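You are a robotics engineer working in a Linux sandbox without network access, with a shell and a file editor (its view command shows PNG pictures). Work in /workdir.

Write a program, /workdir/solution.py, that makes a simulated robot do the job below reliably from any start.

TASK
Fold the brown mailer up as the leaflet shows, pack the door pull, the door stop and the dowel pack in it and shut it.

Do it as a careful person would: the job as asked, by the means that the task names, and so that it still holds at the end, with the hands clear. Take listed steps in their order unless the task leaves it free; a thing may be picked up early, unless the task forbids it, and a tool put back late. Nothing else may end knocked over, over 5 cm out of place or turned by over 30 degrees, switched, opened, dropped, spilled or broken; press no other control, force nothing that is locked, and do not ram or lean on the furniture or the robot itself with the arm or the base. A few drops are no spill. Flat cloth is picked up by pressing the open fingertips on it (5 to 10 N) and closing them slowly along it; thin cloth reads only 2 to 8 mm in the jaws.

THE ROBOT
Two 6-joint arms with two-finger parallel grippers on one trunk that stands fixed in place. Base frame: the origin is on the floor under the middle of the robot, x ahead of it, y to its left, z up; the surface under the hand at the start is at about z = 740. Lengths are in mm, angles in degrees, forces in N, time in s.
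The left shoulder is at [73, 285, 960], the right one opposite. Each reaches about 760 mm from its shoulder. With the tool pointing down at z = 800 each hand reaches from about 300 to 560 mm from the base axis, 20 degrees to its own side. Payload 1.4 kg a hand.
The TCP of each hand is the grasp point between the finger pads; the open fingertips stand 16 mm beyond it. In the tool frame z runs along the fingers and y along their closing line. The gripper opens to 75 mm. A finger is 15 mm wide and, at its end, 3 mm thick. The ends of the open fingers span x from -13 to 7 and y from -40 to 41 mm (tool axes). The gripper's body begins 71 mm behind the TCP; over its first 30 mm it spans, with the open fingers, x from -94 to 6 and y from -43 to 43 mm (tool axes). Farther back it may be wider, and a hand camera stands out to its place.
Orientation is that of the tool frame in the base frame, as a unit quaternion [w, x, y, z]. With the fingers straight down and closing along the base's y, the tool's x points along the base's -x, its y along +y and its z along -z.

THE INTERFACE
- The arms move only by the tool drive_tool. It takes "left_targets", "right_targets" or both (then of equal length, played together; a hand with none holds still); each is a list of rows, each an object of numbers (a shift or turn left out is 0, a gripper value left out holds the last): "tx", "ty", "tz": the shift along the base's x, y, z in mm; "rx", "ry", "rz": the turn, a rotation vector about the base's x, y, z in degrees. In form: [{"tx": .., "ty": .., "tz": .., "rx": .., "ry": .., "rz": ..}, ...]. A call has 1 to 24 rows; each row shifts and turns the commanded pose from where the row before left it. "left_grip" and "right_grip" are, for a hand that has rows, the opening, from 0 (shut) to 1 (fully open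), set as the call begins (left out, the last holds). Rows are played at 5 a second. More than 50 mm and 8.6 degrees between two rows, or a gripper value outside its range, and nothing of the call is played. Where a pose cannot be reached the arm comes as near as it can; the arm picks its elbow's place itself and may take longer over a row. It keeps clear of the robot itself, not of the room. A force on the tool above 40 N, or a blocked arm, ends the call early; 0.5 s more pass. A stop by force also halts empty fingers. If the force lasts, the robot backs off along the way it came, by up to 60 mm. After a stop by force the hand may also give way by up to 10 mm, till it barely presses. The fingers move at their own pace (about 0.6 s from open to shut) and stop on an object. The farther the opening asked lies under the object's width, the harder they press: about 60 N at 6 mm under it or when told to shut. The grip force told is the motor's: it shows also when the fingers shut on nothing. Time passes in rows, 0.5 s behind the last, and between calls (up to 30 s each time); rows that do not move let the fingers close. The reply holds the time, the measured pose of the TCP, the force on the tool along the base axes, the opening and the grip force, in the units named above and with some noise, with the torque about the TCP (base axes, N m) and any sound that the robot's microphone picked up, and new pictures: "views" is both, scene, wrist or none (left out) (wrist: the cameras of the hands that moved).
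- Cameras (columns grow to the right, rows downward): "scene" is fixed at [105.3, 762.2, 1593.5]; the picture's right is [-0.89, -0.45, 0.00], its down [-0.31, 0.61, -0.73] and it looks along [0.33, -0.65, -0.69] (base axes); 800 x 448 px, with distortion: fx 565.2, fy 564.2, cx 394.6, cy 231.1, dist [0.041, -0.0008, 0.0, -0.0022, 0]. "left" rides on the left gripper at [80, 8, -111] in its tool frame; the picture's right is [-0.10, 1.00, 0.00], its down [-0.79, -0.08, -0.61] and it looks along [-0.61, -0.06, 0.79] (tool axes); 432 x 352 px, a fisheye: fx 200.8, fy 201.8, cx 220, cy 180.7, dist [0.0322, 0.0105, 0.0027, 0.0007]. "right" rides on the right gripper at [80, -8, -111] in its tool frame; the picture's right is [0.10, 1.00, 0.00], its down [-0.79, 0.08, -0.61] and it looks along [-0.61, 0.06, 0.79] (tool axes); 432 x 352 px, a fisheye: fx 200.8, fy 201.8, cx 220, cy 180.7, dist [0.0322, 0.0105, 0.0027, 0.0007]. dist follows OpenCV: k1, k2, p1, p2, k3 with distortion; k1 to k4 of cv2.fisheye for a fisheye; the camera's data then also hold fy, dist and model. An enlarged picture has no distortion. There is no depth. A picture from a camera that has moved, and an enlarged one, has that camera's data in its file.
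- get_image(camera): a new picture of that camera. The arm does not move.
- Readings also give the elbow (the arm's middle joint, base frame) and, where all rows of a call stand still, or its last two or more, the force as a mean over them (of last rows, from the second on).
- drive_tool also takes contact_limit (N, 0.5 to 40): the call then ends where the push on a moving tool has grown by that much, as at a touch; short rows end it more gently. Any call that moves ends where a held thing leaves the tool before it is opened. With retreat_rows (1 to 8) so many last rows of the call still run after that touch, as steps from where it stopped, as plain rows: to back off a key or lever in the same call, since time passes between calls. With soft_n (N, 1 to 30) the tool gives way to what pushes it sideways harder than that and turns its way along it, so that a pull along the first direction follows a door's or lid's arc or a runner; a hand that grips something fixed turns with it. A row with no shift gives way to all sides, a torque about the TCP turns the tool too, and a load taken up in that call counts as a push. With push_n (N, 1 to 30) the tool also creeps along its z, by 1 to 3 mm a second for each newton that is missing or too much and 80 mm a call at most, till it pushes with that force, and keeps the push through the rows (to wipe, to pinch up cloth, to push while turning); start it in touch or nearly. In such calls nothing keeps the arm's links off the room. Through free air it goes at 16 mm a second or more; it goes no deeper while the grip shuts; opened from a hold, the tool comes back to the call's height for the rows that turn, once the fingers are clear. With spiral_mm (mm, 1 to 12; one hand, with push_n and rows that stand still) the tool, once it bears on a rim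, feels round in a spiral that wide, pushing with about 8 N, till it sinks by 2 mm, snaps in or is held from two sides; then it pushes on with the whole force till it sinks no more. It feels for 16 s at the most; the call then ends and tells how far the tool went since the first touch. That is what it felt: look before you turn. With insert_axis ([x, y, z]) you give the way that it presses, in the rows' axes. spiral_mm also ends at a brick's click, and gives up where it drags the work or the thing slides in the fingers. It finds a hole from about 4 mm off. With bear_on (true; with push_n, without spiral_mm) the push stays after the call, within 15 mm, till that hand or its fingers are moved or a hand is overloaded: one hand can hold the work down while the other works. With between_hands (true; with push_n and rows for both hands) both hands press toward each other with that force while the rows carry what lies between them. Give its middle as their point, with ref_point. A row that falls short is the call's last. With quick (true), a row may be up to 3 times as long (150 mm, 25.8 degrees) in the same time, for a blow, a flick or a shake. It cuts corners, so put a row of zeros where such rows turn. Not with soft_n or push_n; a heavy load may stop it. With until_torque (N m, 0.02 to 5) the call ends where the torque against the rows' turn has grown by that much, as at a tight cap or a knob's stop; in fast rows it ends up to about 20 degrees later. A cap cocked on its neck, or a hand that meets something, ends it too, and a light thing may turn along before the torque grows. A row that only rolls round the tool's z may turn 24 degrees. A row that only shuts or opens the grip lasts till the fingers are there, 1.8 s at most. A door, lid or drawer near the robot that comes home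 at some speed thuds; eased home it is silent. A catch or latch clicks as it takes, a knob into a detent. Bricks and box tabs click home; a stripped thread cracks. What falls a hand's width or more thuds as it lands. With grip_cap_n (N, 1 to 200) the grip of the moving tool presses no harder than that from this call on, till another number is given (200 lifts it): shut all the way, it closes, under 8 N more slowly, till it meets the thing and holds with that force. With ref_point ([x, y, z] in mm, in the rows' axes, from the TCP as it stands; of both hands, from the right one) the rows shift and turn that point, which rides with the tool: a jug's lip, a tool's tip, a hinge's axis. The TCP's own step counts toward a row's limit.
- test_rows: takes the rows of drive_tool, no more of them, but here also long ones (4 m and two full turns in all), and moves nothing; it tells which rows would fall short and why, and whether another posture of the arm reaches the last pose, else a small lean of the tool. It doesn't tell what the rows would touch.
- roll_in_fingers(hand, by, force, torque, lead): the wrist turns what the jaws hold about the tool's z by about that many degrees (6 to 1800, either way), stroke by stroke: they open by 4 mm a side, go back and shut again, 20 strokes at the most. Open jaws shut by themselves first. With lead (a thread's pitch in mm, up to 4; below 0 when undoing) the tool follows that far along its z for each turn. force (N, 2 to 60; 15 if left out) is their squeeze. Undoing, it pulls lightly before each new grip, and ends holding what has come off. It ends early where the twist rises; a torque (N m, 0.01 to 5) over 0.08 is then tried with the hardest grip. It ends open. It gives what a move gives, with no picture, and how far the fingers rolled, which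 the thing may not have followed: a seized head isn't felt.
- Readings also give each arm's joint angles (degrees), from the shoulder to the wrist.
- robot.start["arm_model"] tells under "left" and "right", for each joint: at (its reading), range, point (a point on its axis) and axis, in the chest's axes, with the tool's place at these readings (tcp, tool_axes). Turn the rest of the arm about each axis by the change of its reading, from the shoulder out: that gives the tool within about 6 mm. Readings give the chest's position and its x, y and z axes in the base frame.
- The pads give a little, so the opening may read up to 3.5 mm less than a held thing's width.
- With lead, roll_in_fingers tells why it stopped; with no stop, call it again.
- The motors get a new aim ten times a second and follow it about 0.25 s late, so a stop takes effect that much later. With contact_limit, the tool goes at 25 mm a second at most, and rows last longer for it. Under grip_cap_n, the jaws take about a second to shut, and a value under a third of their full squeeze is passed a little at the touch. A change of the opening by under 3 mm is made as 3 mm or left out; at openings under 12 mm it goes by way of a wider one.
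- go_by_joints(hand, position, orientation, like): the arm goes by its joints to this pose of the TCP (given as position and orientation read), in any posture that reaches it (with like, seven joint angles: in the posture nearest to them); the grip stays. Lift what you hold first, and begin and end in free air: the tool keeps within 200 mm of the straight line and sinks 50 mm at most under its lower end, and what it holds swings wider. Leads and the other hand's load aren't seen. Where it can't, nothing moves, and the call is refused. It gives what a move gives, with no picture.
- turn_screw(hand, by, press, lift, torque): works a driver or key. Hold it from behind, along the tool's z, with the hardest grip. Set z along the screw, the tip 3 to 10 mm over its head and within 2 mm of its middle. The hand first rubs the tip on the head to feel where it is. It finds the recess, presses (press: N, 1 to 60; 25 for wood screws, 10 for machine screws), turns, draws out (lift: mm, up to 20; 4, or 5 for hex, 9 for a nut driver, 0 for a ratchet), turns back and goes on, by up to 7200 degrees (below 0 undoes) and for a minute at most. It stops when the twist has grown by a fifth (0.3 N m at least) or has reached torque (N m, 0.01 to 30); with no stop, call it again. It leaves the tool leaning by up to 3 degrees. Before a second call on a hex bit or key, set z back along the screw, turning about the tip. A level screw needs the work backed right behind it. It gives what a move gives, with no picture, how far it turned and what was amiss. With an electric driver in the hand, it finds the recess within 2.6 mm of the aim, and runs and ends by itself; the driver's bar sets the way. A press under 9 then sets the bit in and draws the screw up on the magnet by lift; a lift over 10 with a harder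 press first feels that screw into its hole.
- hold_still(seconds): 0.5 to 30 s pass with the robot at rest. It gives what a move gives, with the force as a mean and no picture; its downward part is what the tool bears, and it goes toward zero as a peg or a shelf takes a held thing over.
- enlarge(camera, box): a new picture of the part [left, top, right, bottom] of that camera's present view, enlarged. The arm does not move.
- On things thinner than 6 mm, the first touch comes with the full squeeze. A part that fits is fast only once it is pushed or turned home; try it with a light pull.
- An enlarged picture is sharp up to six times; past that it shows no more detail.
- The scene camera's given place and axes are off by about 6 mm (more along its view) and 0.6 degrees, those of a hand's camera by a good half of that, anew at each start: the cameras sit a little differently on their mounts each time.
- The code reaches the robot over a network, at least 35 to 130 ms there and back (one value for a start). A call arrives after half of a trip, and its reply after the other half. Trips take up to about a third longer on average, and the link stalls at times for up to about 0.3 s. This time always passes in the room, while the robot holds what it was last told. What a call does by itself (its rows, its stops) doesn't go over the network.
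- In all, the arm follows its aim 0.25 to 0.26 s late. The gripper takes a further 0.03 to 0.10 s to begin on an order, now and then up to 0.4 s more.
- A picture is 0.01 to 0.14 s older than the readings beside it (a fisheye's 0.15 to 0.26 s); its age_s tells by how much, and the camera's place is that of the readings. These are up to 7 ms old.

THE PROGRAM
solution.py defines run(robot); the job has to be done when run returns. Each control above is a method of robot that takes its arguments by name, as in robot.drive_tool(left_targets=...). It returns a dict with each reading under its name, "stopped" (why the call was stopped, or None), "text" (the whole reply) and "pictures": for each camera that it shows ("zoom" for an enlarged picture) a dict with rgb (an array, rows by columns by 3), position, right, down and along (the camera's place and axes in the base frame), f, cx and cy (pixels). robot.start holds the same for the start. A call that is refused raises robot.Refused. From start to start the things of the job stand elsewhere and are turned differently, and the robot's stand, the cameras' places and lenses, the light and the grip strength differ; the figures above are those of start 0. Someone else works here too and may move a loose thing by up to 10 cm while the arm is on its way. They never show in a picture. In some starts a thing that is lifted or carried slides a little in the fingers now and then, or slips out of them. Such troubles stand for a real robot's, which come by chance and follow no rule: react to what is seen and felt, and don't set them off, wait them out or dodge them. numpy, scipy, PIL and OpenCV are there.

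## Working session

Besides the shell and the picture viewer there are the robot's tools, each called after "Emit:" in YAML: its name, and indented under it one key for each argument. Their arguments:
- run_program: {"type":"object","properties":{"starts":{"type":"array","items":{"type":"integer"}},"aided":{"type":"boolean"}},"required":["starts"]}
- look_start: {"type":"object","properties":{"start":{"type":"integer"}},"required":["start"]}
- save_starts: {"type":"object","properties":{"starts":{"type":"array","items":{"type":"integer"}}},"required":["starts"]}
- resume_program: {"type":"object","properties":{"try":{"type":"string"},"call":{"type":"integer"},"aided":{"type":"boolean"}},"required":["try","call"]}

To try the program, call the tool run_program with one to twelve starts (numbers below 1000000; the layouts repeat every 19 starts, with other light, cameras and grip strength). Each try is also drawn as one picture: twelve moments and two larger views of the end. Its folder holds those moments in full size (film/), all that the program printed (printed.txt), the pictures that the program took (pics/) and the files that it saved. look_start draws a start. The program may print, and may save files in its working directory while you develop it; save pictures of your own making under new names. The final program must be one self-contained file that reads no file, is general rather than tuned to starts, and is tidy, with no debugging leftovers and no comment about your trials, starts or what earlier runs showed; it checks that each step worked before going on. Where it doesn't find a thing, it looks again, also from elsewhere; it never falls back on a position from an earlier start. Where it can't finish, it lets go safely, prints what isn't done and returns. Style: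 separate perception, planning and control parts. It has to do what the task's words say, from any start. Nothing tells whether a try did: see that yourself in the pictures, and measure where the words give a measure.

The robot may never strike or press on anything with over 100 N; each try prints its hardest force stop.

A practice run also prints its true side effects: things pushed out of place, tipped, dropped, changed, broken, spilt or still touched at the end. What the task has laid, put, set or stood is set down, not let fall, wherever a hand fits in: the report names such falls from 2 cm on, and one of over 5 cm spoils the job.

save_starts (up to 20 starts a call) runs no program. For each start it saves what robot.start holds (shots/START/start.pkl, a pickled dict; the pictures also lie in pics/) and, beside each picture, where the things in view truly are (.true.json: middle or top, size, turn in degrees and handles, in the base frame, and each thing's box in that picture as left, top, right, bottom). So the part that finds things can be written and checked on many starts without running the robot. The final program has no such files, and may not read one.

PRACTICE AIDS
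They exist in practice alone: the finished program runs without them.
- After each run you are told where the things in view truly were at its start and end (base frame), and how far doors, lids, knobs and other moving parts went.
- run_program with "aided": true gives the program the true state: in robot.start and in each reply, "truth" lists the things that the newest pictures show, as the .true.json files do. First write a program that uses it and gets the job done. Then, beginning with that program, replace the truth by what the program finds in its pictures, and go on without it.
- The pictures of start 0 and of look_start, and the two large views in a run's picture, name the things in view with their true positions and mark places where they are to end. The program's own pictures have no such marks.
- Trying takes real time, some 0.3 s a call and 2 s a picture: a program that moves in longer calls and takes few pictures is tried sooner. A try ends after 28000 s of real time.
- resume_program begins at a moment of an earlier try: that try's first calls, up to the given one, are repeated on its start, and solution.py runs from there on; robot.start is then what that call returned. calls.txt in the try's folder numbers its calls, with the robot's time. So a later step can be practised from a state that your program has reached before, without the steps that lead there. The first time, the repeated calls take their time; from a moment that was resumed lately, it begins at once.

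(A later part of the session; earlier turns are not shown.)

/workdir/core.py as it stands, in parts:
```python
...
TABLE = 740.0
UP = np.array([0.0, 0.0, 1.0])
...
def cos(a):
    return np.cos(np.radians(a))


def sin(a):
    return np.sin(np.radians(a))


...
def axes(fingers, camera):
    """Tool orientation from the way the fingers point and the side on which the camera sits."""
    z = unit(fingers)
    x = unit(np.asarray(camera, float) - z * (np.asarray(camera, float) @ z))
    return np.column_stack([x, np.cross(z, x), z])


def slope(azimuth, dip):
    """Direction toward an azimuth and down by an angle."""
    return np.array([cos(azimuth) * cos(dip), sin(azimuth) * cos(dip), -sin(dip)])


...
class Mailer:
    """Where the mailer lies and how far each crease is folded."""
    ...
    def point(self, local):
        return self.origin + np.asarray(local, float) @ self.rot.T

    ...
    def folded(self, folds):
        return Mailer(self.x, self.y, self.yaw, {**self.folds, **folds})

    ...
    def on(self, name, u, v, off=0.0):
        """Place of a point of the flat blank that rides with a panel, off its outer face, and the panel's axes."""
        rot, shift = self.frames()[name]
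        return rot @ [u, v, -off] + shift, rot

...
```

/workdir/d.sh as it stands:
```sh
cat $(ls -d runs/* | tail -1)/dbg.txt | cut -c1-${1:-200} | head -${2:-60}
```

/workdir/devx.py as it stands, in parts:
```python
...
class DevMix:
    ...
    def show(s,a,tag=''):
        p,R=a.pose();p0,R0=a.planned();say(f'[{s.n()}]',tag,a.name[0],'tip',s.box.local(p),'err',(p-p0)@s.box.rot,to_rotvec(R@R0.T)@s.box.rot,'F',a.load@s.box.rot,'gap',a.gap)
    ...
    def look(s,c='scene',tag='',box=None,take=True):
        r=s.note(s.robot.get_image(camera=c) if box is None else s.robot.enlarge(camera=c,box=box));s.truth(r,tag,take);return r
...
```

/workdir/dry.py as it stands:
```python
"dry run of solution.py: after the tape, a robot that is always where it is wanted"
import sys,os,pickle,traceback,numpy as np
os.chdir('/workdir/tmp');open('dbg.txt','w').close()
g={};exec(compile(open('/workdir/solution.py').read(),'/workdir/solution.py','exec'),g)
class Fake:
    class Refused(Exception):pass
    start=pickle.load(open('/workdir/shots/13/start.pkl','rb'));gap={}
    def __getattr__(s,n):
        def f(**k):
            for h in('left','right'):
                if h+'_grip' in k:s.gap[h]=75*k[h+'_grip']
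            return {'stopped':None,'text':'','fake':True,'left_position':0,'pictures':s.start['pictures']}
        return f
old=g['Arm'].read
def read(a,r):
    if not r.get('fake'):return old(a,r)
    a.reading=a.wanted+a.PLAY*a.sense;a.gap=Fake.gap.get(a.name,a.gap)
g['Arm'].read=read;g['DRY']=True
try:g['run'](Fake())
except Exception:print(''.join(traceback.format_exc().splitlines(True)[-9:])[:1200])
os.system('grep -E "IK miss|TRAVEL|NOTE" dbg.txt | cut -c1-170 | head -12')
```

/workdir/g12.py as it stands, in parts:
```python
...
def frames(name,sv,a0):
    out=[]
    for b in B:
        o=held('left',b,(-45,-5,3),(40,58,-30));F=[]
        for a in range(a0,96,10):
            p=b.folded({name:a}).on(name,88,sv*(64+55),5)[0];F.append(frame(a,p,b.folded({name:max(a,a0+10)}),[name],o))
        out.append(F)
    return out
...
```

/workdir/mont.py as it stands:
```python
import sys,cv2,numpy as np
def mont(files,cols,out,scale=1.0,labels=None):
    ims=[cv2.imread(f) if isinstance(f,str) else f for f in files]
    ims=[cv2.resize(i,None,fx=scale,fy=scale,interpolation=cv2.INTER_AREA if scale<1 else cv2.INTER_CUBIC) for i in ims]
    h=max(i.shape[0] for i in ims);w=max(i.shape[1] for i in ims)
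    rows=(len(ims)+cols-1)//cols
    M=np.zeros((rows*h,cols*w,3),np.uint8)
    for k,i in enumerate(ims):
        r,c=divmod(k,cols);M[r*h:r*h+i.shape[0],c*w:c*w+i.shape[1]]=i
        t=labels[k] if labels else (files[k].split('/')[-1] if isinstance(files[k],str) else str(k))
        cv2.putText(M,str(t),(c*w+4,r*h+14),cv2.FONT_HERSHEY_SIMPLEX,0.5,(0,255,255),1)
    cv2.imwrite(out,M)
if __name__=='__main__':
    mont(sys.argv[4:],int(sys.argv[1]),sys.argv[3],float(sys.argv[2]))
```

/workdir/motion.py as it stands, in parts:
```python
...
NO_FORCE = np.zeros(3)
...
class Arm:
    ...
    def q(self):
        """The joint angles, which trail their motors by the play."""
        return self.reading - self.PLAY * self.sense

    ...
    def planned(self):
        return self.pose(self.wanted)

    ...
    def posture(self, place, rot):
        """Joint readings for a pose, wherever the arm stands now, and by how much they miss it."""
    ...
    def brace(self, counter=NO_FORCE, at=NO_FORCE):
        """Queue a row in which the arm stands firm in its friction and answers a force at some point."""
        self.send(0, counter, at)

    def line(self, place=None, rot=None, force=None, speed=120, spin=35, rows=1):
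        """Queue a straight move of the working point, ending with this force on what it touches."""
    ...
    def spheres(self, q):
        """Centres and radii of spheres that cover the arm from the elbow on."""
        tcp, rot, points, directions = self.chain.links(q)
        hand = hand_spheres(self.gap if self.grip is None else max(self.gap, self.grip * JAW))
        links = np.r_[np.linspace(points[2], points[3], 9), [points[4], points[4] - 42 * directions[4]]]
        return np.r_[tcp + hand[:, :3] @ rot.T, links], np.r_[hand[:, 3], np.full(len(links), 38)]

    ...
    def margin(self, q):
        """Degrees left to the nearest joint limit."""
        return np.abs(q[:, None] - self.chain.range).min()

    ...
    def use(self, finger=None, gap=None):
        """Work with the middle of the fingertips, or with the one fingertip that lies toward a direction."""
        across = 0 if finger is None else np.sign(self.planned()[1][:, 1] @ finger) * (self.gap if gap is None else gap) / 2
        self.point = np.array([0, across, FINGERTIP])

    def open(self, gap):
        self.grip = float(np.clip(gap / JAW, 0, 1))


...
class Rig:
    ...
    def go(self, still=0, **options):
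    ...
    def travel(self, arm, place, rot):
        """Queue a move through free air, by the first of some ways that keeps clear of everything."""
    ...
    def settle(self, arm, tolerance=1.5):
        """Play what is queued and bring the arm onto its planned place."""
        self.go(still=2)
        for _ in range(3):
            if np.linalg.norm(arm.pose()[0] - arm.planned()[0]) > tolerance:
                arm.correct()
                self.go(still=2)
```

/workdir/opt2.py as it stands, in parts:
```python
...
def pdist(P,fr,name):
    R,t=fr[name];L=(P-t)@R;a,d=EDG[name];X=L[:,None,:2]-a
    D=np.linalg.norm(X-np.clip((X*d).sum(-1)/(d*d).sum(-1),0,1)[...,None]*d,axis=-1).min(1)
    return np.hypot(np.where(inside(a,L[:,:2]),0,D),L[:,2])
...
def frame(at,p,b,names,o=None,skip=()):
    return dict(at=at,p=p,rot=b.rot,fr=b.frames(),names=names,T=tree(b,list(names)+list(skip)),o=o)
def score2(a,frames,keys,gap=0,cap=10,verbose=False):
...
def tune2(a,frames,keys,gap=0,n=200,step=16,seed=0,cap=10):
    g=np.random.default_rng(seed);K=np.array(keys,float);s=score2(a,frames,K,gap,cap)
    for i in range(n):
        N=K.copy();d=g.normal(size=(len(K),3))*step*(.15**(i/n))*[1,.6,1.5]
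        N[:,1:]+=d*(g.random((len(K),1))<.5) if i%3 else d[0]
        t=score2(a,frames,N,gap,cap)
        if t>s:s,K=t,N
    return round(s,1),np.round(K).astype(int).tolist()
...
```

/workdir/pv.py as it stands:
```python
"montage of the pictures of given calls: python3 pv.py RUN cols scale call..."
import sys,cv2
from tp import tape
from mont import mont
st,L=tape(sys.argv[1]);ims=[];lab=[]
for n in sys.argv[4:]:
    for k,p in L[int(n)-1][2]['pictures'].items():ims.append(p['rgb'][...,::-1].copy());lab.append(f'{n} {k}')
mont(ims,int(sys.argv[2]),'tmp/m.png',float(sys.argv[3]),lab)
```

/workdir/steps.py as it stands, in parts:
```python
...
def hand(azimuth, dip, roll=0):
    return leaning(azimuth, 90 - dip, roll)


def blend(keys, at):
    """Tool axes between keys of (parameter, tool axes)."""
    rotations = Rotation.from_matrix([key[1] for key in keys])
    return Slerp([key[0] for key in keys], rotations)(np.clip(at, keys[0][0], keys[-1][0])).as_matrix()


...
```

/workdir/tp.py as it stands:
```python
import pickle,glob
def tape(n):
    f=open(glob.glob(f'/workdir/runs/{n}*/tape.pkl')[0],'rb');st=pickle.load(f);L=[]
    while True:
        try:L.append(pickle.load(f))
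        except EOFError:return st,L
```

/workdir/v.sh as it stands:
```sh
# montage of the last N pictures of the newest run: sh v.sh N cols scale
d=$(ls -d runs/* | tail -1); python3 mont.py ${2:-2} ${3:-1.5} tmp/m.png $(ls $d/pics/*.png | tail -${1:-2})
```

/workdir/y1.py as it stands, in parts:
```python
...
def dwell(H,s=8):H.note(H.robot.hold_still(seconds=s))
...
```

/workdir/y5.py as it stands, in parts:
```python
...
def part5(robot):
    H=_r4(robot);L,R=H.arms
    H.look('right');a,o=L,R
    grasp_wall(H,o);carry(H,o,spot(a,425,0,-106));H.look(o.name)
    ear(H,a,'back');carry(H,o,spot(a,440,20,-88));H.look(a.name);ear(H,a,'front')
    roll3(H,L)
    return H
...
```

Emit:
resume_program:
  try: "070_start13"
  call: 199
  aided: true

```text
start 13: the program ran to its end; ended at 611 s after 68 calls; force stops 0; side effects: none; picture: runs/071_start13/film.png
truly, at the start (base frame, mm): brown mailer middle [391.0, -43.0, 741.0], turned -131.0 degrees; door pull middle [493.0, 400.0, 748.0], turned -93.0 degrees; brown mailer inside top [394.0, -46.0, 743.0], turned -131.0 degrees; door stop middle [296.0, -409.0, 748.0], turned -58.0 degrees; dowel pack middle [652.0, -384.0, 748.0], turned -60.0 degrees; brown mailer front wall middle [315.0, 23.0, 741.0], turned to 0.0 degrees (shut 90.0, open 0.0); brown mailer right front ear middle [228.0, -78.0, 741.0], turned to -0.0 degrees (shut 90.0, open 0.0); brown mailer right wall top middle [268.0, -182.0, 741.0], turned to 0.0 degrees (shut 90.0, open 0.0); brown mailer right outer wall middle [295.0, -152.0, 741.0], turned to 0.0 degrees (shut 90.0, open 0.0); brown mailer right inner wall middle [242.0, -211.0, 741.0], turned to 0.0 degrees (shut 90.0, open 0.0); brown mailer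 left front ear middle [405.0, 123.0, 741.0], turned to -0.0 degrees (shut 90.0, open 0.0); brown mailer right back ear middle [377.0, -209.0, 741.0], turned to 0.0 degrees (shut 90.0, open 0.0); brown mailer left outer wall middle [486.0, 66.0, 741.0], turned to 0.0 degrees (shut 90.0, open 0.0); brown mailer back wall middle [466.0, -109.0, 741.0], turned to -0.0 degrees (shut 90.0, open 0.0); brown mailer right lid wing middle [458.0, -268.0, 741.0], turned to 0.0 degrees (shut 90.0, open 0.0); brown mailer left wall top middle [513.0, 96.0, 741.0], turned to 0.0 degrees (shut 90.0, open 0.0)
truly, at the end (base frame, mm): brown mailer middle [440.0, -22.0, 741.0], turned -93.0 degrees; door pull middle [493.0, 400.0, 748.0], turned -93.0 degrees; brown mailer inside top [444.0, -22.0, 743.0], turned -93.0 degrees; door stop middle [296.0, -409.0, 748.0], turned -58.0 degrees; dowel pack middle [652.0, -384.0, 748.0], turned -60.0 degrees; brown mailer left wall top middle [446.0, 83.0, 814.0], turned to 90.5 degrees (shut 90.0, open 0.0); brown mailer left lid wing middle [512.0, 99.0, 877.0], turned to 0.0 degrees (shut 90.0, open 0.0); brown mailer left inner wall middle [446.0, 79.0, 778.0], turned to 88.9 degrees (shut 90.0, open 0.0); brown mailer left outer wall middle [446.0, 86.0, 778.0], turned to 89.6 degrees (shut 90.0, open 0.0); brown mailer lid middle [505.0, -26.0, 877.0], turned to 0.5 degrees (shut 90.0, open 0.0); brown mailer front wall middle [376.0, -19.0, 778.0], turned to 90.0 degrees (shut 90.0, open 0.0); brown mailer tuck flap middle [506.0, -26.0, 972.0], turned to 0.0 degrees (shut 90.0, open 0.0); brown mailer back wall middle [505.0, -26.0, 778.0], turned to 89.3 degrees (shut 90.0, open 0.0); brown mailer right wall top middle [434.0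, -127.0, 814.0], turned to 90.7 degrees (shut 90.0, open 0.0); brown mailer right inner wall middle [435.0, -123.0, 778.0], turned to 88.7 degrees (shut 90.0, open 0.0); brown mailer right outer wall middle [434.0, -130.0, 778.0], turned to 89.6 degrees (shut 90.0, open 0.0)
truly, parts that move: brown mailer front wall turns from 90 (shut) to 0 (open) degrees: 0 at the start, 0 to 90 on the way, 90 at the end; brown mailer right front ear turns from 90 (shut) to 0 (open) degrees: -0 at the start, -0 to 89.6 on the way, 89.6 at the end; brown mailer right wall top turns from 90 (shut) to 0 (open) degrees: 0 at the start, 0 to 91.2 on the way, 90.7 at the end; brown mailer right outer wall turns from 90 (shut) to 0 (open) degrees: 0 at the start, 0 to 89.7 on the way, 89.6 at the end; brown mailer right inner wall turns from 90 (shut) to 0 (open) degrees: 0 at the start, 0 to 103.2 on the way, 88.7 at the end; brown mailer left front ear turns from 90 (shut) to 0 (open) degrees: -0 at the start, -0.7 to 148.8 on the way, 89.6 at the end; brown mailer right back ear turns from 90 (shut) to 0 (open) degrees: 0 at the start, 0 to 89.6 on the way, 89.6 at the end; brown mailer left outer wall turns from 90 (shut) to 0 (open) degrees: 0 at the start, 0 to 90.3 on the way, 89.6 at the end
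```

```bash
cd /workdir; sh d.sh 170 60 | sed 's/Rbe=90 Rfe=90 Rinner=89 Router=90 Rtop=91//'; sh v.sh 2 2 1.5
```

```text
--- live after call 199
[199]  TRUTH 441 22 z741 yaw -88.5 tilt 0 back=88 front=88 
[200]  TRUTH 441 22 z741 yaw -88.5 tilt 0 back=88 front=88 Rbe=90 Rinner=89 Router=90 Rtop=91
[202]  r tip [ 55.3 -67.4  47.2] err [ 0.3 -1.5 -2.2] [ 0.3 -0.4  0. ] F [ 0.7 -2.5  3.6] gap 2.8
[206]  r tip [ 54.8 -69.   47.1] err [-0.2 -3.2 -2.4] [-0.5  0.1  0.6] F [-1.7  2.6  2.3] gap 2.8
[207]  TRUTH 422 -0 z742 yaw -74.5 tilt 0 back=88 front=89 Rbe=90 Rinner=89 Router=90 Rtop=91
[209] 45 l tip [-142.4   33.8   19.9] err [-0.7 -2.6 -2.5] [-0.2 -0.2 -0.2] F [-0.8  3.2 -2. ] gap 0.0
[210]  TRUTH 421 -1 z742 yaw -73.5 tilt 0 front=89 Lbe=43 Linner=1 Ltop=1 
[211] 90 l tip [-110.9   16.2   20.4] err [ 0.1 -3.5 -2.6] [-0.2 -0.1 -0.7] F [-1.1  2.  -1.3] gap 0.0
[212]  TRUTH 421 -1 z742 yaw -73.5 tilt 0 front=89 Lbe=88 Linner=1 Ltop=1 Rbe=90 Rinner=89 Router=90 Rtop=91
[213] 142 l tip [-68.   35.3  22.3] err [ 1.3  2.5 -0.3] [0.4 0.  0.1] F [-1.4 -0.9  2.1] gap 0.0
[214]  TRUTH 421 -1 z742 yaw -73.5 tilt 0 back=88 front=89 Lbe=149 Ltop=1 Rbe=90 Rinner=89 Router=90 Rtop=91
[217]  TRUTH 421 -1 z742 yaw -73.5 tilt 0 front=89 Lbe=89 Linner=1 Ltop=1 
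[222]  r tip [ 55.8 -67.8  46.6] err [ 0.8 -2.7 -2.9] [-0.8 -0.4  0.2] F [ 1.5 -2.   3.4] gap 2.5
[223]  TRUTH 438 -22 z741 yaw -92.5 tilt 0 back=88 front=90 Lbe=88 Linner=1 Ltop=1 Rinner=89 Router=90 Rtop=91
[226] 45 l tip [-143.7  -37.    34.4] err [-2.  -1.  -3.3] [-0.6  0.3  0.4] F [-0.6 -3.4  0.9] gap 0.0
[227]  TRUTH 438 -22 z742 yaw -92.5 tilt 0 back=88 front=90 Lbe=88 Lfe=43 Linner=1 Ltop=1 Rinner=89 Router=90 Rtop=91
[228] 90 l tip [-110.4  -18.2   36.5] err [ 0.6  1.  -1.2] [ 0.4  0.  -0.1] F [-2.5 -2.8  0.3] gap 0.0
[229]  TRUTH 438 -22 z742 yaw -92.5 tilt 0 back=88 front=90 Lbe=88 Lfe=91 Linner=1 Ltop=1 Rinner=89 Router=90 Rtop=91
[230] 142 l tip [-67.4 -35.1  29.9] err [ 1.1 -3.5 -2.1] [-0.6 -0.4 -0.6] F [-2.4 -1.4  1. ] gap 0.0
[231]  TRUTH 438 -22 z741 yaw -92.5 tilt 0 back=88 front=90 Lbe=88 Lfe=148 Linner=1 Ltop=1 Rinner=89 Router=90 Rtop=91
[234]  TRUTH 438 -22 z742 yaw -92.5 tilt 0 back=88 front=90 Lbe=88 Lfe=88 Linner=1 Ltop=1 Rinner=89 Router=90 Rtop=91
[236] tipped l tip [-280.6  -16.3    5.8] err [-0.6 -1.3 -2.2] [-0.1  0.2  0. ] F [-0.8  0.3  1.5] gap 0.0
[237]  TRUTH 438 -20 z754 yaw -92.5 tilt 6 back=88 front=90 Lbe=88 Lfe=88 Linner=1 Ltop=1 Rinner=89 Router=90 Rtop=91
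[243] 104 l tip [-103.2  -12.2  104.2] err [0.8 2.8 1.2] [ 0.6 -0.3 -0.1] F [-1.3 -0.3 -1.3] gap 44.1
[244]  TRUTH 439 -25 z741 yaw -93.5 tilt 0 back=88 front=90 Lbe=90 Lfe=90 Linner=6 Louter=90 Ltop=7 Rinner=89 Router=90 Rtop=91
[245] 84 l tip [-81.9 -13.   18.1] err [2.1 2.  2.1] [ 0.3 -0.3 -0.2] F [ 0.8 -2.8  3.2] gap 44.3
[246]  TRUTH 439 -25 z741 yaw -93.5 tilt 0 back=88 front=90 Lbe=90 Lfe=90 Linner=62 Louter=90 Ltop=99 Rinner=89 Router=90 Rtop=91
[247] cap20 l tip [-96.1 -12.7  22.3] err [3.9 2.3 5.3] [ 0.9 -1.1  0.4] F [ 0.9 -0.4  2.8] gap 21.4
[248]  TRUTH 440 -25 z741 yaw -93.5 tilt 0 back=88 front=90 Lbe=90 Lfe=90 Linner=108 Louter=90 Ltop=72 Rinner=89 Router=90 Rtop=91
[249] down l tip [-96.2 -13.3  21.2] err [3.8 1.7 4.2] [ 0.6 -1.5  0.5] F [-0.1 -2.6 11.7] gap 19.6
[250]  TRUTH 440 -25 z741 yaw -93.5 tilt 0 back=88 front=90 Lbe=90 Lfe=90 Linner=108 Louter=90 Ltop=72 Rinner=89 Router=90 Rtop=91
[251] cap4 l tip [-96.3 -13.3  20.9] err [3.7 1.7 3.9] [ 0.6 -1.5  0.5] F [ 0.5 -0.6  8.9] gap 19.9
[252]  TRUTH 440 -25 z741 yaw -93.5 tilt 0 back=88 front=90 Lbe=90 Lfe=90 Linner=105 Louter=90 Ltop=76 Rinner=89 Router=90 Rtop=91
[253] open l tip [-104.5  -19.8    9.9] err [-4.6 -4.8 -7.1] [-0.5  0.5  0.2] F [ 1.   1.8 -1.5] gap 43.9
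[254]  TRUTH 440 -25 z742 yaw -93.5 tilt 0 back=88 front=90 Lbe=90 Lfe=90 Linner=102 Louter=90 Ltop=77 Rinner=89 Router=90 Rtop=91
[260]  TRUTH 439 -24 z741 yaw -93.5 tilt 0 back=88 front=90 Lbe=90 Lfe=90 Linner=102 Louter=90 Ltop=78 Rtop=91
   SOUND heard: click, click
[264] pressed l tip [-104.1   -7.4   71.3] err [-0.1 -2.4 -4.8] [-0.5  0.3 -0.1] F [-0.3 -1.9 19.9] gap 0.0
[265]  TRUTH 439 -24 z741 yaw -93.5 tilt 0 back=89 front=90 Lbe=90 Lfe=90 Linner=89 Louter=90 Ltop=90 Rinner=89 Rtop=91
[267]  TRUTH 439 -24 z741 yaw -93.5 tilt 0 back=89 front=90 Lbe=90 Lfe=90 Linner=89 Louter=90 Ltop=90 Rtop=91
```

View /workdir/tmp/m.png

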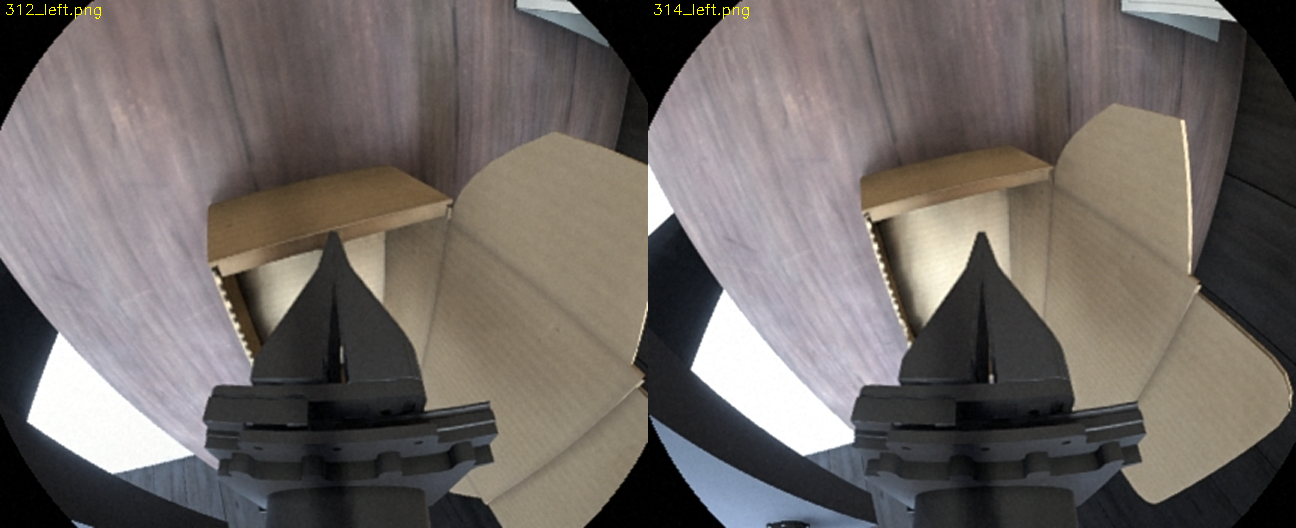

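```bash
cd /workdir && python3 - <<'E'
import json,glob,cv2,numpy as np
from mont import mont
ims=[];lab=[]
for s in range(19):
    f=glob.glob(f'shots/{s}/**/*scene*.true.json',recursive=True)[0];T=json.load(open(f));T=T if isinstance(T,list) else T.get('things',T)
    im=cv2.imread(f.replace('.true.json','.png'));row=[]
    for t in T:
        if t['name'] in('door pull','door stop','dowel pack'):
            if s==0:print(t)
            row.append(f"{t['name'][-4:]} {t['centre'][0]:.0f},{t['centre'][1]:.0f},{t['yaw']:.0f}")
            if s in(0,3,7,9,12,16):
                l,tp,r,b=t['box'];cx,cy=int((l+r)/2),int((tp+b)/2);p=cv2.copyMakeBorder(im,60,60,60,60,0)[cy+20:cy+100,cx+15:cx+105];ims.append(cv2.resize(p,None,fx=2.5,fy=2.5,interpolation=cv2.INTER_CUBIC));lab.append(f'{s} {t["name"]}')
    print(s,' | '.join(row))
mont(ims,6,'tmp/m.png',1,lab)
E
```

```text
{'name': 'door pull', 'centre': [461.0, 186.0, 748.0], 'size': [130.0, 34.0, 16.0], 'yaw': -121.0, 'tilt': 0, 'foot_top_z': [740.0, 756.0], 'box': [330, 286, 397, 329]}
{'name': 'door stop', 'centre': [433.0, -444.0, 748.0], 'size': [110.0, 30.0, 17.0], 'yaw': -87.0, 'tilt': 0, 'foot_top_z': [740.0, 757.0]}Traceback (most recent call last):
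  File "<stdin>", line 12, in <module>
KeyError: 'box'
```

View /workdir/tmp/m.png

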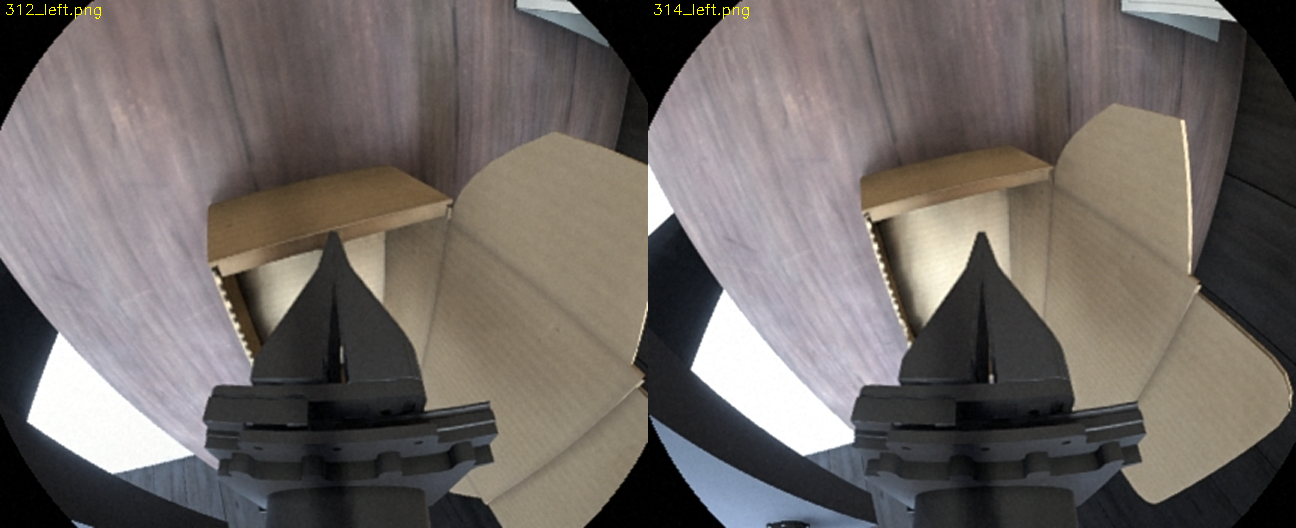

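```bash
cd /workdir && python3 - <<'E'
import json,glob,cv2,numpy as np
from mont import mont
ims=[];lab=[]
for s in range(19):
    seen={}
    for f in sorted(glob.glob(f'shots/{s}/**/*.true.json',recursive=True)):
        T=json.load(open(f));T=T if isinstance(T,list) else T.get('things',T);im=cv2.imread(f.replace('.true.json','.png'))
        for t in T:
            if t['name'] in('door pull','door stop','dowel pack','brown mailer'):
                seen[t['name']]=t
                if 'box' in t and t['name']!='brown mailer':
                    l,tp,r,b=t['box'];w=max(r-l,b-tp)
                    if w>75 and 5<l and r<im.shape[1]-5 and tp>5 and b<im.shape[0]-5 and len(ims)<18:
                        cx,cy=int((l+r)/2),int((tp+b)/2);p=cv2.copyMakeBorder(im,60,60,60,60,0)[cy+10:cy+110,cx+5:cx+115];ims.append(cv2.resize(p,None,fx=2,fy=2,interpolation=cv2.INTER_CUBIC));lab.append(f'{s} {t["name"]} {t["yaw"]:.0f}')
    print(s,' | '.join(f"{k[-4:]} {t['centre'][0]:.0f},{t['centre'][1]:.0f},{t['yaw']:.0f}" for k,t in sorted(seen.items())))
mont(ims,6,'tmp/m.png',1,lab)
E
```

```text
0 iler 299,-92,-79 | pull 461,186,-121 | stop 433,-444,-87 | pack 536,-273,114
1 iler 341,-116,-99 | pull 368,265,-38 | stop 454,-393,13 | pack 397,-544,112
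2 iler 381,-34,21 | pull 468,334,106 | stop 218,-373,-53 | pack 570,-373,-101
3 iler 302,-102,-114 | pull 272,197,-156 | stop 296,-415,79 | pack 514,-435,-150
4 iler 429,-159,-87 | pull 433,338,47 | stop 463,-490,169 | pack 606,-395,123
5 iler 363,-146,-98 | pull 560,146,98 | stop 473,-375,4 | pack 421,-574,-48
6 iler 382,-18,-46 | pull 469,416,-95 | stop 324,-284,-139 | pack 658,-227,120
7 iler 377,8,-99 | pull 326,421,169 | stop 426,-435,173 | pack 592,-265,-109
8 iler 431,74,-135 | pull 417,365,145 | stop 280,-244,-73 | pack 407,-245,86
9 iler 402,36,24 | pull 512,413,-178 | stop 385,-252,-24 | pack 632,-178,-175
10 iler 464,186,154 | pull 502,425,-131 | stop 545,-324,-153 | pack 394,-235,30
11 iler 489,-19,130 | pull 545,238,-53 | stop 419,-429,-135 | pack 718,-415,-90
12 iler 359,-135,-77 | pull 564,326,63 | stop 588,-351,61 | pack 460,-478,80
13 iler 391,-43,-131 | pull 493,400,-93 | stop 296,-409,-58 | pack 652,-384,-60
14 iler 486,38,22 | pull 609,319,114 | stop 299,-277,-76 | pack 483,-398,-133
15 iler 404,-89,40 | pull 373,333,37 | stop 469,-408,-77 | pack 592,-385,36
16 iler 493,-71,154 | pull 527,212,-147 | stop 488,-489,-29 | pack 620,-494,-170
17 iler 428,-50,-76 | pull 460,273,-46 | stop 317,-288,139 | pack 668,-311,138
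18 iler 420,149,-72 | pull 609,454,-103 | stop 536,-220,-23 | pack 681,-219,-35
```

View /workdir/tmp/m.png

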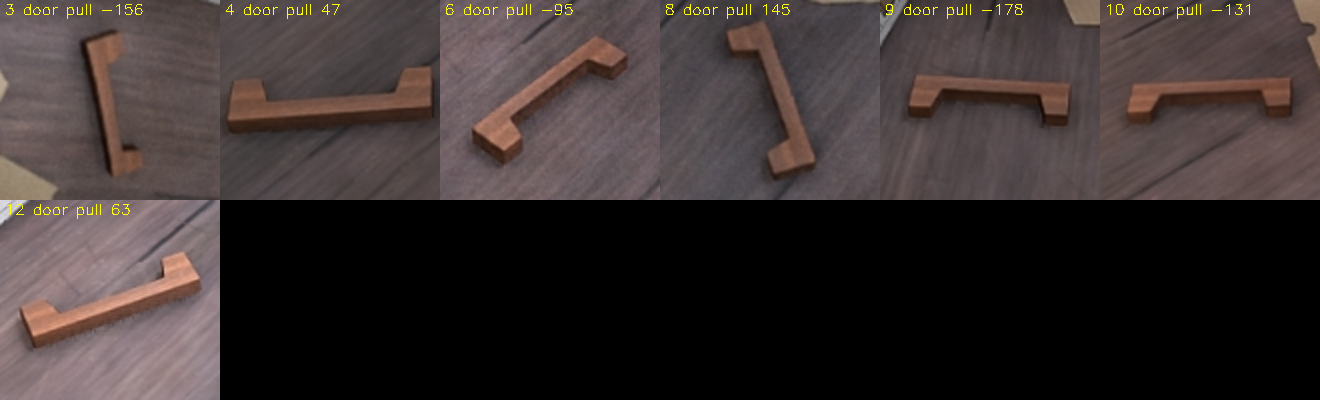

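```bash
cd /workdir && cat > g23.py <<'E'
from opt2 import *
R,L=ARM['right'],ARM['left']
DONE={'front':90,'back':89,**{f'{s} {n}':90 for s in('left','right') for n in('front ear','back ear','outer','top','inner')}}
def wing_pose(b,a,phi,u=143,v=222,cam=1):
    s=-a.side;p,fr=b.on(a.name+' wing',s*u,v);e1,e2=s*fr[:,0],fr[:,1]
    return p,axes(-(cos(phi)*e1+sin(phi)*e2),cam*(-sin(phi)*e1+cos(phi)*e2))
if __name__=='__main__':
 for x in(380,410,440):
  for phi in(45,60,70):
    out=[];q={}
    for w,l in((0,0),(45,0),(96,0),(96,25),(96,40)):
        b=Mailer(x,0,-90,{**DONE,'lid':l,'left wing':w,'right wing':w});S={}
        for a in(R,L):
            p,r=wing_pose(b,a,phi);a.gap=3 if w else 30;q[a],e=a.posture(p,r);S[a]=a.spheres(q[a])
        F=b.frames();P,s=S[R];d={n:(pdist(P,F,n)-s-1.5)[np.linalg.norm(P-wing_pose(b,R,phi)[0],axis=1)>0].min() for n in('lid','tuck','front','right top')}
        d['arm']=((np.linalg.norm(P[:,None]-S[L][0],axis=-1)-S[L][1]).min(1)-s).min();d['table']=(P[:,2]-s).min()-TABLE;d['shelf']=(np.hypot(np.maximum(P[:,0]-162,0),np.maximum(P[:,2]-852,0))-s).min();n=min(d,key=d.get)
        out.append(f"{n} {d[n]:.0f} a{d['arm']:.0f} m{margin(R,q[R]):.0f} e{e:.0f}")
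    print(x,phi,' | '.join(out))
E
python3 g23.py
```

```text
380 45 lid 44 a280 m29 e0 | lid 78 a333 m0 e85 | arm -49 a-49 m0 e31 | arm -50 a-50 m0 e29 | arm -54 a-54 m0 e41
380 60 lid 43 a218 m23 e0 | lid 75 a289 m0 e88 | arm -47 a-47 m0 e34 | arm -40 a-40 m0 e20 | arm -45 a-45 m0 e25
380 70 tuck 33 a162 m20 e0 | tuck 63 a252 m0 e93 | arm -46 a-46 m0 e39 | arm -34 a-34 m0 e19 | arm -34 a-34 m0 e18
410 45 lid 44 a280 m29 e0 | lid 76 a327 m0 e86 | arm -60 a-60 m0 e42 | arm -61 a-61 m0 e42 | arm -74 a-74 m0 e55
410 60 lid 43 a218 m24 e0 | lid 73 a281 m0 e88 | arm -52 a-52 m0 e44 | arm -49 a-49 m0 e33 | arm -49 a-49 m0 e38
410 70 tuck 33 a162 m20 e0 | tuck 60 a243 m0 e92 | arm -49 a-49 m0 e49 | arm -45 a-45 m0 e32 | arm -47 a-47 m0 e32
440 45 lid 44 a280 m27 e0 | lid 73 a323 m0 e86 | arm -75 a-75 m0 e53 | arm -70 a-70 m0 e54 | arm -53 a-53 m0 e67
440 60 lid 43 a218 m23 e0 | lid 70 a273 m0 e87 | arm -66 a-66 m0 e54 | arm -59 a-59 m0 e45 | arm -69 a-69 m0 e51
440 70 tuck 33 a162 m19 e0 | tuck 57 a235 m0 e91 | arm -61 a-61 m0 e58 | arm -48 a-48 m0 e43 | arm -52 a-52 m0 e44
```

```bash
cd /workdir && sed -i 's/cam=1)/cam=-1)/; s/for phi in(45,60,70)/for phi in(35,45,55)/; s/(96,25),(96,40)/(96,25),(96,38)/; s/for x in(380,410,440)/for x in(410,440,470)/' g23.py && python3 g23.py
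```

```text
410 35 lid 44 a280 m32 e0 | lid 41 a223 m26 e0 | arm 31 a31 m34 e0 | lid 41 a56 m7 e0 | table 14 a56 m0 e22
410 45 tuck 38 a254 m29 e0 | tuck 32 a194 m38 e0 | tuck 27 a33 m44 e0 | tuck 27 a44 m13 e0 | table 21 a68 m4 e0
410 55 tuck 24 a221 m26 e0 | tuck 16 a165 m50 e0 | tuck 11 a38 m55 e0 | tuck 11 a40 m20 e0 | tuck 11 a53 m8 e0
440 35 lid 44 a280 m27 e0 | lid 41 a223 m33 e0 | arm 36 a36 m40 e0 | lid 41 a61 m12 e0 | table 13 a61 m0 e21
440 45 tuck 38 a254 m24 e0 | tuck 32 a194 m45 e0 | tuck 27 a38 m50 e0 | tuck 27 a50 m17 e0 | table 21 a72 m8 e0
440 55 tuck 24 a221 m20 e0 | tuck 16 a165 m58 e0 | tuck 11 a43 m54 e0 | tuck 11 a47 m25 e0 | tuck 11 a59 m12 e0
470 35 lid 44 a280 m20 e0 | lid 41 a223 m41 e0 | arm 40 a40 m45 e0 | lid 41 a65 m17 e0 | table 11 a67 m0 e18
470 45 tuck 38 a254 m17 e0 | tuck 32 a194 m53 e0 | tuck 27 a42 m57 e0 | tuck 27 a55 m22 e0 | table 21 a75 m13 e0
470 55 tuck 24 a221 m12 e0 | tuck 16 a165 m56 e0 | tuck 11 a46 m52 e0 | tuck 11 a52 m30 e0 | tuck 11 a64 m17 e0
```

```bash
cd /workdir && cat > g24.py <<'E'
from g23 import *
b0=Mailer(440,0,-90,{**DONE,'left wing':89,'right wing':89})
L.gap=0;rot=b0.rot@axes(slope(0,50),-V);q,e=L.posture(b0.point((-104,-25,76)),rot);o=L.spheres(q);print('holder',q,e,[(n,round(min((pdist(o[0],b0.folded({'lid':l,'tuck':t}).frames(),n)-o[1]-1.5).min() for l,t in((38,0),(52,60),(70,110))),1)) for n in('lid','left wing','tuck')])
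FF=[]
for l,a,r in((36,0,58),(50,20,58),(52,60,58),(52,100,58),(50,55,40),(54,113,40),(69,110,40)):
    b=b0.folded({'lid':l,'tuck':a});p,fr=b.on('tuck',10,261.4+r,3);F=frame(l+a,p,b,['tuck','front','lid'],o);F['n']=fr[:,2];FF.append(F)
for k in([(36,130,75,0),(110,120,62,0),(180,110,48,0)],[(36,130,75,80),(110,120,62,80),(180,110,48,80)],[(36,130,75,-80),(110,120,62,-80),(180,110,48,-80)]):
    s,K=tune2(R,[FF],k,n=150,cap=12);print(s,K);score2(R,[FF],K,verbose=True)
E
python3 g24.py
```

```text
holder [11.2 38.4 98.6 33.8 50.9 14.5] 0.00466993508923783 [('lid', np.float64(13.9)), ('left wing', np.float64(1.3)), ('tuck', np.float64(21.4))]
13.1 [[36, 111, 69, 58], [110, 109, 59, 45], [180, 75, 27, 41]]
   36 [37.2 22.  79.8 58.  95.7 73.2] slack 13 tuck 36 miss 0.0 marg 30
   70 [ 42.8  12.4 103.7  40.2  99.9  72.7] slack 17 tuck 36 miss 0.0 marg 45
   112 [ 45.4  11.6 117.4  22.2 104.3  68.5] slack 20 tuck 47 miss 0.0 marg 41
   152 [ 53.7  18.  125.8   3.4 130.3  84.5] slack 15 tuck 47 miss 0.0 marg 32
   105 [ 42.6  13.7 110.8  27.3 101.7  66.4] slack 21 tuck 39 miss 0.0 marg 47
   167 [ 55.5  21.2 123.4   2.7 139.7  89.9] slack 12 tuck 47 miss 0.0 marg 28
   179 [ 59.4  29.  123.9  -0.8 148.6  99.1] slack 8 front 22 miss 0.0 marg 19
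12.4 [[36, 166, 67, 61], [110, 137, 42, 61], [180, 77, 29, 45]]
   36 [32.1 32.6 64.3 66.1 74.3 19.4] slack 13 tuck 36 miss 0.0 marg 22
   70 [ 34.4  11.  109.6  27.7  75.7  36.4] slack 13 tuck 36 miss 0.0 marg 48
   112 [ 37.    5.4 137.9 -11.2  84.   54.9] slack 12 tuck 47 miss 0.0 marg 20
   152 [ 50.6  14.7 138.1 -19.  122.5  76.2] slack 14 tuck 47 miss 0.0 marg 20
   105 [ 33.9   7.4 129.8  -2.6  79.5  50.2] slack 14 tuck 39 miss 0.0 marg 28
   167 [ 53.8  18.5 130.8 -10.3 135.   85.6] slack 12 tuck 47 miss 0.0 marg 27
   179 [ 58.4  27.3 126.5  -4.4 145.4  99.4] slack 8 front 22 miss 0.0 marg 19
15.0 [[36, 145, 68, -57], [110, 124, 55, -59], [180, 110, 41, -66]]
   36 [ 43.7  21.5  80.8  56.2  85.8 -67.5] slack 12 tuck 36 miss 0.0 marg 32
   70 [ 50.3  11.7 106.2  34.3  92.9 -53.8] slack 16 tuck 36 miss 0.0 marg 52
   112 [ 53.8  12.2 120.   14.2 101.6 -42.5] slack 22 tuck 36 miss 0.0 marg 38
   152 [ 54.3  18.7 125.4  -3.5 109.7 -41.7] slack 19 tuck 36 miss 0.0 marg 33
   105 [ 50.9  13.3 114.4  19.2  98.7 -46.1] slack 20 tuck 36 miss 0.0 marg 44
   167 [ 53.6  19.6 124.4  -5.8 112.1 -42.3] slack 15 tuck 39 miss 0.0 marg 34
   179 [ 55.7  24.5 128.5 -16.  115.9 -40.7] slack 10 tuck 47 miss 0.0 marg 29
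```

```bash
cd /workdir && cat > y6.py <<'E'
def wing_pose(b,a,phi=47,u=143,v=222):
    s=-a.side;p,fr=b.on(a.name+' wing',s*u,v);e1,e2=s*fr[:,0],fr[:,1]
    return p,axes(-(cos(phi)*e1+sin(phi)*e2),sin(phi)*e1-cos(phi)*e2)
def wings(H):
    def st(tag):
        for a in H.arms:H.show(a,tag)
        H.look('right',take=False)
    for a in H.arms:
        p,r=wing_pose(H.box,a);a.use();a.open(32);H.travel(a,p-55*r[:,2],r);H.go()
    for a in H.arms:a.line(*wing_pose(H.box,a),speed=60)
    H.go(still=1)
    for a in H.arms:a.open(0)
    H.go(still=5,grip_cap_n=20);st('gripped')
    for part in([(w,0) for w in np.linspace(0,96,17)[1:]],[(96,l) for l in np.linspace(0,39,11)[1:]]):
        for w,l in part:
            H.box=H.box.folded({'left wing':w,'right wing':w,'lid':l})
            for a in H.arms:a.line(*wing_pose(H.box,a),speed=200,spin=45)
        H.go(still=2);st((w,l))
    for a in H.arms:a.open(22)
    H.go(still=3);st('open')
    for a in H.arms:p,r=a.planned();a.line(p-55*r[:,2]+10*UP,speed=80)
    H.go();H.look('right')
TUCKH=[(36,hand(145,68,-57)),(110,hand(124,55,-59)),(180,hand(110,41,-66))]
def tuck_pose(H,lid,a,r,off,fn,ft):
    p,fr=H.box.folded({'lid':lid,'tuck':a}).on('tuck',10,261.4+r,off)
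    return p,H.box.rot@blend(TUCKH,lid+a),fn*fr[:,2]+ft*fr[:,1]
def follow(H,R,o,keys,step=6):
    keys=np.array(keys,float)
    for k0,k1 in zip(keys,keys[1:]):
        n=1+int(np.abs(k1-k0)[:2].sum()/step)
        for f in np.arange(1,n+1)/n:
            p,r,F=tuck_pose(H,*(k0+f*(k1-k0)));R.line(p,r,F)
            while len(o.queue)<len(R.queue):o.brace(-F,p)
def tuck(H):
    L,R=H.arms;b=H.box;l0=b.folds['lid']
    def st(tag):H.show(R,tag);H.look('right',take=False)
    L.use();L.open(0);H.travel(L,b.point((-112,-25,100)),b.rot@axes(slope(0,50),-V));H.go()
    R.use();R.open(0);p,r,f=tuck_pose(H,l0,0,56,30,0,0);H.travel(R,p,r);H.go()
    L.line(b.point((-104.5,-25,86)),speed=60);H.settle(L);L.line(b.point((-104.5,-25,77)),speed=20);L.line(force=-10*UP,rows=3);L.brace();H.go();H.show(L);H.look('left',take=False)
    for keys in([(l0,0,56,30,0,0),(l0,0,56,4,0,0),(l0+4,7,56,3,.6,-.3),(48,22,56,3,1.2,-1)],[(48,22,56,3,1.2,-1),(50,55,56,3,1.7,-.6)],[(50,55,56,3,1.7,-.6),(50,105,56,3,2,.3)]):
        follow(H,R,L,keys);H.go(still=1);st(keys[-1][:2])
    follow(H,R,L,[(50,105,56,3,2,.3),(50,60,56,5,0,0),(48,35,56,15,0,0),(48,35,40,15,0,0)],10);H.go(still=1);st('back')
    for keys in([(48,35,40,15,0,0),(49,55,40,3,.6,0),(50,90,40,3,2.3,0),(52,114,40,3,3,1)],[(52,114,40,3,3,1),(70,112,40,3,2.8,1.5)]):
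        follow(H,R,L,keys,5);H.go(still=1);st(keys[-1][:2])
    p,r=R.planned();R.line(p-50*r[:,2],force=NO_FORCE,speed=60);L.brace();H.go(still=1);H.look('right')
    L.line(force=NO_FORCE,rows=3);p,r=L.planned();L.line(p-60*r[:,2]);H.go();H.look('left')
def shut(H):
    L,R=H.arms;b=H.box;l0=b.folds['lid'];rot=b.rot@hand(130,70,0)
    on=lambda l,off:b.folded({'lid':l}).on('lid',0,137+105,off)[0]
    H.travel(R,on(l0,40),rot);R.line(on(l0,4),speed=60)
    for l in np.linspace(l0,91,6)[1:]:R.line(on(l,2),force=-2.5*UP,speed=40)
    H.go(still=2);H.show(R);H.look('right',take=False)
    R.line(force=-7*UP,rows=3);H.go(still=2);H.show(R);H.look('right',take=False)
    R.line(force=NO_FORCE,rows=3);R.line(on(90,70),speed=60);H.go(still=3);H.look('right',take=False);dwell(H,5);H.look('right')
def run(robot):
    H=part5(robot);H.look('right');wings(H);tuck(H);shut(H)
E
sh b.sh y1.py y2.py y3.py y4.py y5.py y6.py 071_start13:267 && python3 dry.py
```

```text
   TRAVEL left lack 4.8 ends 28.7 8.7
   TRAVEL right lack 7.1 ends 22.1 15.4
```

Emit:
resume_program:
  try: "071_start13"
  call: 267
  aided: true

```text
start 13: the program ran to its end; ended at 720 s after 51 calls; force stops 0; side effects: fittings left dust is still touched; picture: runs/072_start13/film.png
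truly, at the start (base frame, mm): brown mailer middle [391.0, -43.0, 741.0], turned -131.0 degrees; door pull middle [493.0, 400.0, 748.0], turned -93.0 degrees; brown mailer inside top [394.0, -46.0, 743.0], turned -131.0 degrees; door stop middle [296.0, -409.0, 748.0], turned -58.0 degrees; dowel pack middle [652.0, -384.0, 748.0], turned -60.0 degrees; brown mailer front wall middle [315.0, 23.0, 741.0], turned to 0.0 degrees (shut 90.0, open 0.0); brown mailer right front ear middle [228.0, -78.0, 741.0], turned to -0.0 degrees (shut 90.0, open 0.0); brown mailer right wall top middle [268.0, -182.0, 741.0], turned to 0.0 degrees (shut 90.0, open 0.0); brown mailer right outer wall middle [295.0, -152.0, 741.0], turned to 0.0 degrees (shut 90.0, open 0.0); brown mailer right inner wall middle [242.0, -211.0, 741.0], turned to 0.0 degrees (shut 90.0, open 0.0); brown mailer left front ear middle [405.0, 123.0, 741.0], turned to -0.0 degrees (shut 90.0, open 0.0); brown mailer right back ear middle [377.0, -209.0, 741.0], turned to 0.0 degrees (shut 90.0, open 0.0); brown mailer left outer wall middle [486.0, 66.0, 741.0], turned to 0.0 degrees (shut 90.0, open 0.0); brown mailer back wall middle [466.0, -109.0, 741.0], turned to -0.0 degrees (shut 90.0, open 0.0); brown mailer right lid wing middle [458.0, -268.0, 741.0], turned to 0.0 degrees (shut 90.0, open 0.0); brown mailer left wall top middle [513.0, 96.0, 741.0], turned to 0.0 degrees (shut 90.0, open 0.0)
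truly, at the end (base frame, mm): brown mailer middle [314.0, -12.0, 802.0], turned -90.0 degrees; door pull middle [493.0, 400.0, 748.0], turned -93.0 degrees; brown mailer inside top [313.0, -12.0, 806.0], turned -90.0 degrees; door stop middle [296.0, -409.0, 748.0], turned -58.0 degrees; dowel pack middle [652.0, -384.0, 748.0], turned -60.0 degrees; brown mailer back wall middle [299.0, -13.0, 873.0], turned to 90.8 degrees (shut 90.0, open 0.0); brown mailer left back ear middle [291.0, 93.0, 845.0], turned to 89.6 degrees (shut 90.0, open 0.0); brown mailer left outer wall middle [278.0, 96.0, 813.0], turned to 89.6 degrees (shut 90.0, open 0.0); brown mailer left wall top middle [244.0, 92.0, 825.0], turned to 90.8 degrees (shut 90.0, open 0.0); brown mailer lid middle [202.0, -13.0, 887.0], turned to 15.9 degrees (shut 90.0, open 0.0); brown mailer left lid wing middle [201.0, 103.0, 867.0], turned to 47.0 degrees (shut 90.0, open 0.0); brown mailer right outer wall middle [279.0, -121.0, 813.0], turned to 89.6 degrees (shut 90.0, open 0.0); brown mailer tuck flap middle [107.0, -14.0, 891.0], turned to -1.0 degrees (shut 90.0, open 0.0); leaflet middle [759.0, 406.0, 873.0], turned -94.0 degrees
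truly, parts that move: brown mailer front wall turns from 90 (shut) to 0 (open) degrees: 0 at the start, 0 to 90.1 on the way, 90.1 at the end; brown mailer right front ear turns from 90 (shut) to 0 (open) degrees: -0 at the start, -0 to 89.6 on the way, 89.6 at the end; brown mailer right wall top turns from 90 (shut) to 0 (open) degrees: 0 at the start, 0 to 93.7 on the way, 93.7 at the end; brown mailer right outer wall turns from 90 (shut) to 0 (open) degrees: 0 at the start, 0 to 89.7 on the way, 89.6 at the end; brown mailer right inner wall turns from 90 (shut) to 0 (open) degrees: 0 at the start, 0 to 88.8 on the way, 85.8 at the end; brown mailer left front ear turns from 90 (shut) to 0 (open) degrees: -0 at the start, -0.7 to 148.8 on the way, 89.6 at the end; brown mailer right back ear turns from 90 (shut) to 0 (open) degrees: 0 at the start, 0 to 89.6 on the way, 89.6 at the end; brown mailer left outer wall turns from 90 (shut) to 0 (open) degrees: 0 at the start, 0 to 90.3 on the way, 89.6 at the end
```

```bash
cd /workdir && cat > d2.sh <<'E'
sh d.sh 400 ${1:-60} | sed -E 's/ (L|R)(be|fe|inner|outer|top)=(88|89|90|91)//g; s/ (back|front)=(88|89|90)//g' | cut -c1-${2:-150}
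E
sh d2.sh 22; python3 pv.py 072 3 1 $(grep TRUTH runs/072*/dbg.txt | sed -n 3,8p | sed 's/\[\([0-9]*\)\].*/\1/')
```

```text
--- live after call 267
[267]  TRUTH 439 -24 z741 yaw -93.5 tilt 0
[268]  TRUTH 439 -24 z741 yaw -93.5 tilt 0
[273] gripped l tip [-142.3   65.1  153. ] err [ 0.7 -0.1 -6.5] [-0.3  0.4  0.1] F [-0.1  1.9 -0.3] gap 2.4
[273] gripped r tip [141.6  65.1 156.1] err [-1.4  0.  -3.4] [ 0.  -0.2  0.4] F [ 1.  -0.   2.4] gap 2.4
[274]  TRUTH 438 -24 z742 yaw -93.5 tilt 0
[275] (np.float64(96.0), 0) l tip [-94.7  18.8 154.7] err [-2.4 -1.4 -5.3] [-0.3  0.7 -0.1] F [-3.8 -2.8 -1. ] gap 2.4
[275] (np.float64(96.0), 0) r tip [ 92.4  20.8 157.1] err [ 0.1  0.5 -2.9] [-0.  -0.3  0.4] F [ 2.8 -1.8 -0.2] gap 2.5
[276]  TRUTH 438 -23 z742 yaw -92.5 tilt 1 Lwing=94 Rwing=96
[277] (96, np.float64(39.0)) l tip [-95.9 -23.9 107.1] err [-3.6 -0.3 -5.8] [-0.3  1.1  0.7] F [ 1. -0.  2.] gap 2.4
[277] (96, np.float64(39.0)) r tip [ 93.6 -22.8 112.4] err [ 1.3  0.8 -0.5] [ 0.6  0.5 -0.8] F [-1.3 -0.3  3.3] gap 2.5
[278]  TRUTH 442 -23 z742 yaw -91.5 tilt 0 back=91 Lwing=93 lid=38 Rwing=98
[279] open l tip [-96.7 -24.7 106.9] err [-4.4 -1.1 -6. ] [-0.3  1.1  0.7] F [0.  1.3 0.8] gap 22.4
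[279] open r tip [ 94.7 -23.5 110.5] err [ 2.4  0.1 -2.4] [ 0.4 -0.1 -0.8] F [-0.1 -0.5  2.1] gap 22.6
[280]  TRUTH 441 -22 z741 yaw -91.5 tilt 0 back=91 Lwing=52 lid=14 Rwing=54
[282]  TRUTH 441 -22 z741 yaw -91.5 tilt 0 back=91 Lwing=52 lid=14 Rwing=54
   TRAVEL left lack 0.6 ends 28.7 -6.5
[291]  l tip [-122.   -33.5   42.5] err [-17.5  -8.4 -34.5] [-1.4  6.4  0.2] F [ 0.3 -0.3 -0.5] gap 0.0
[292]  TRUTH 448 -40 z741 yaw -94.5 tilt 0 back=91 Lwing=52 lid=14 Rwing=54
[293] (48, 22) r tip [ 12.3 -85.  175.6] err [ 2.3 -1.8 -1.5] [-0.3 -0.8  0.3] F [-1.1  0.9  0.4] gap 0.0
[294]  TRUTH 423 -37 z790 yaw -94.5 tilt 50 back=91 Lwing=50 lid=18 Rwing=52 tuck=1
[295] (50, 55) r tip [ 14.4 -87.  135.8] err [ 4.4  1.6 -4.5] [ 0.1 -1.6 -0.4] F [ 0.2 -0.5  2.6] gap 0.0
```

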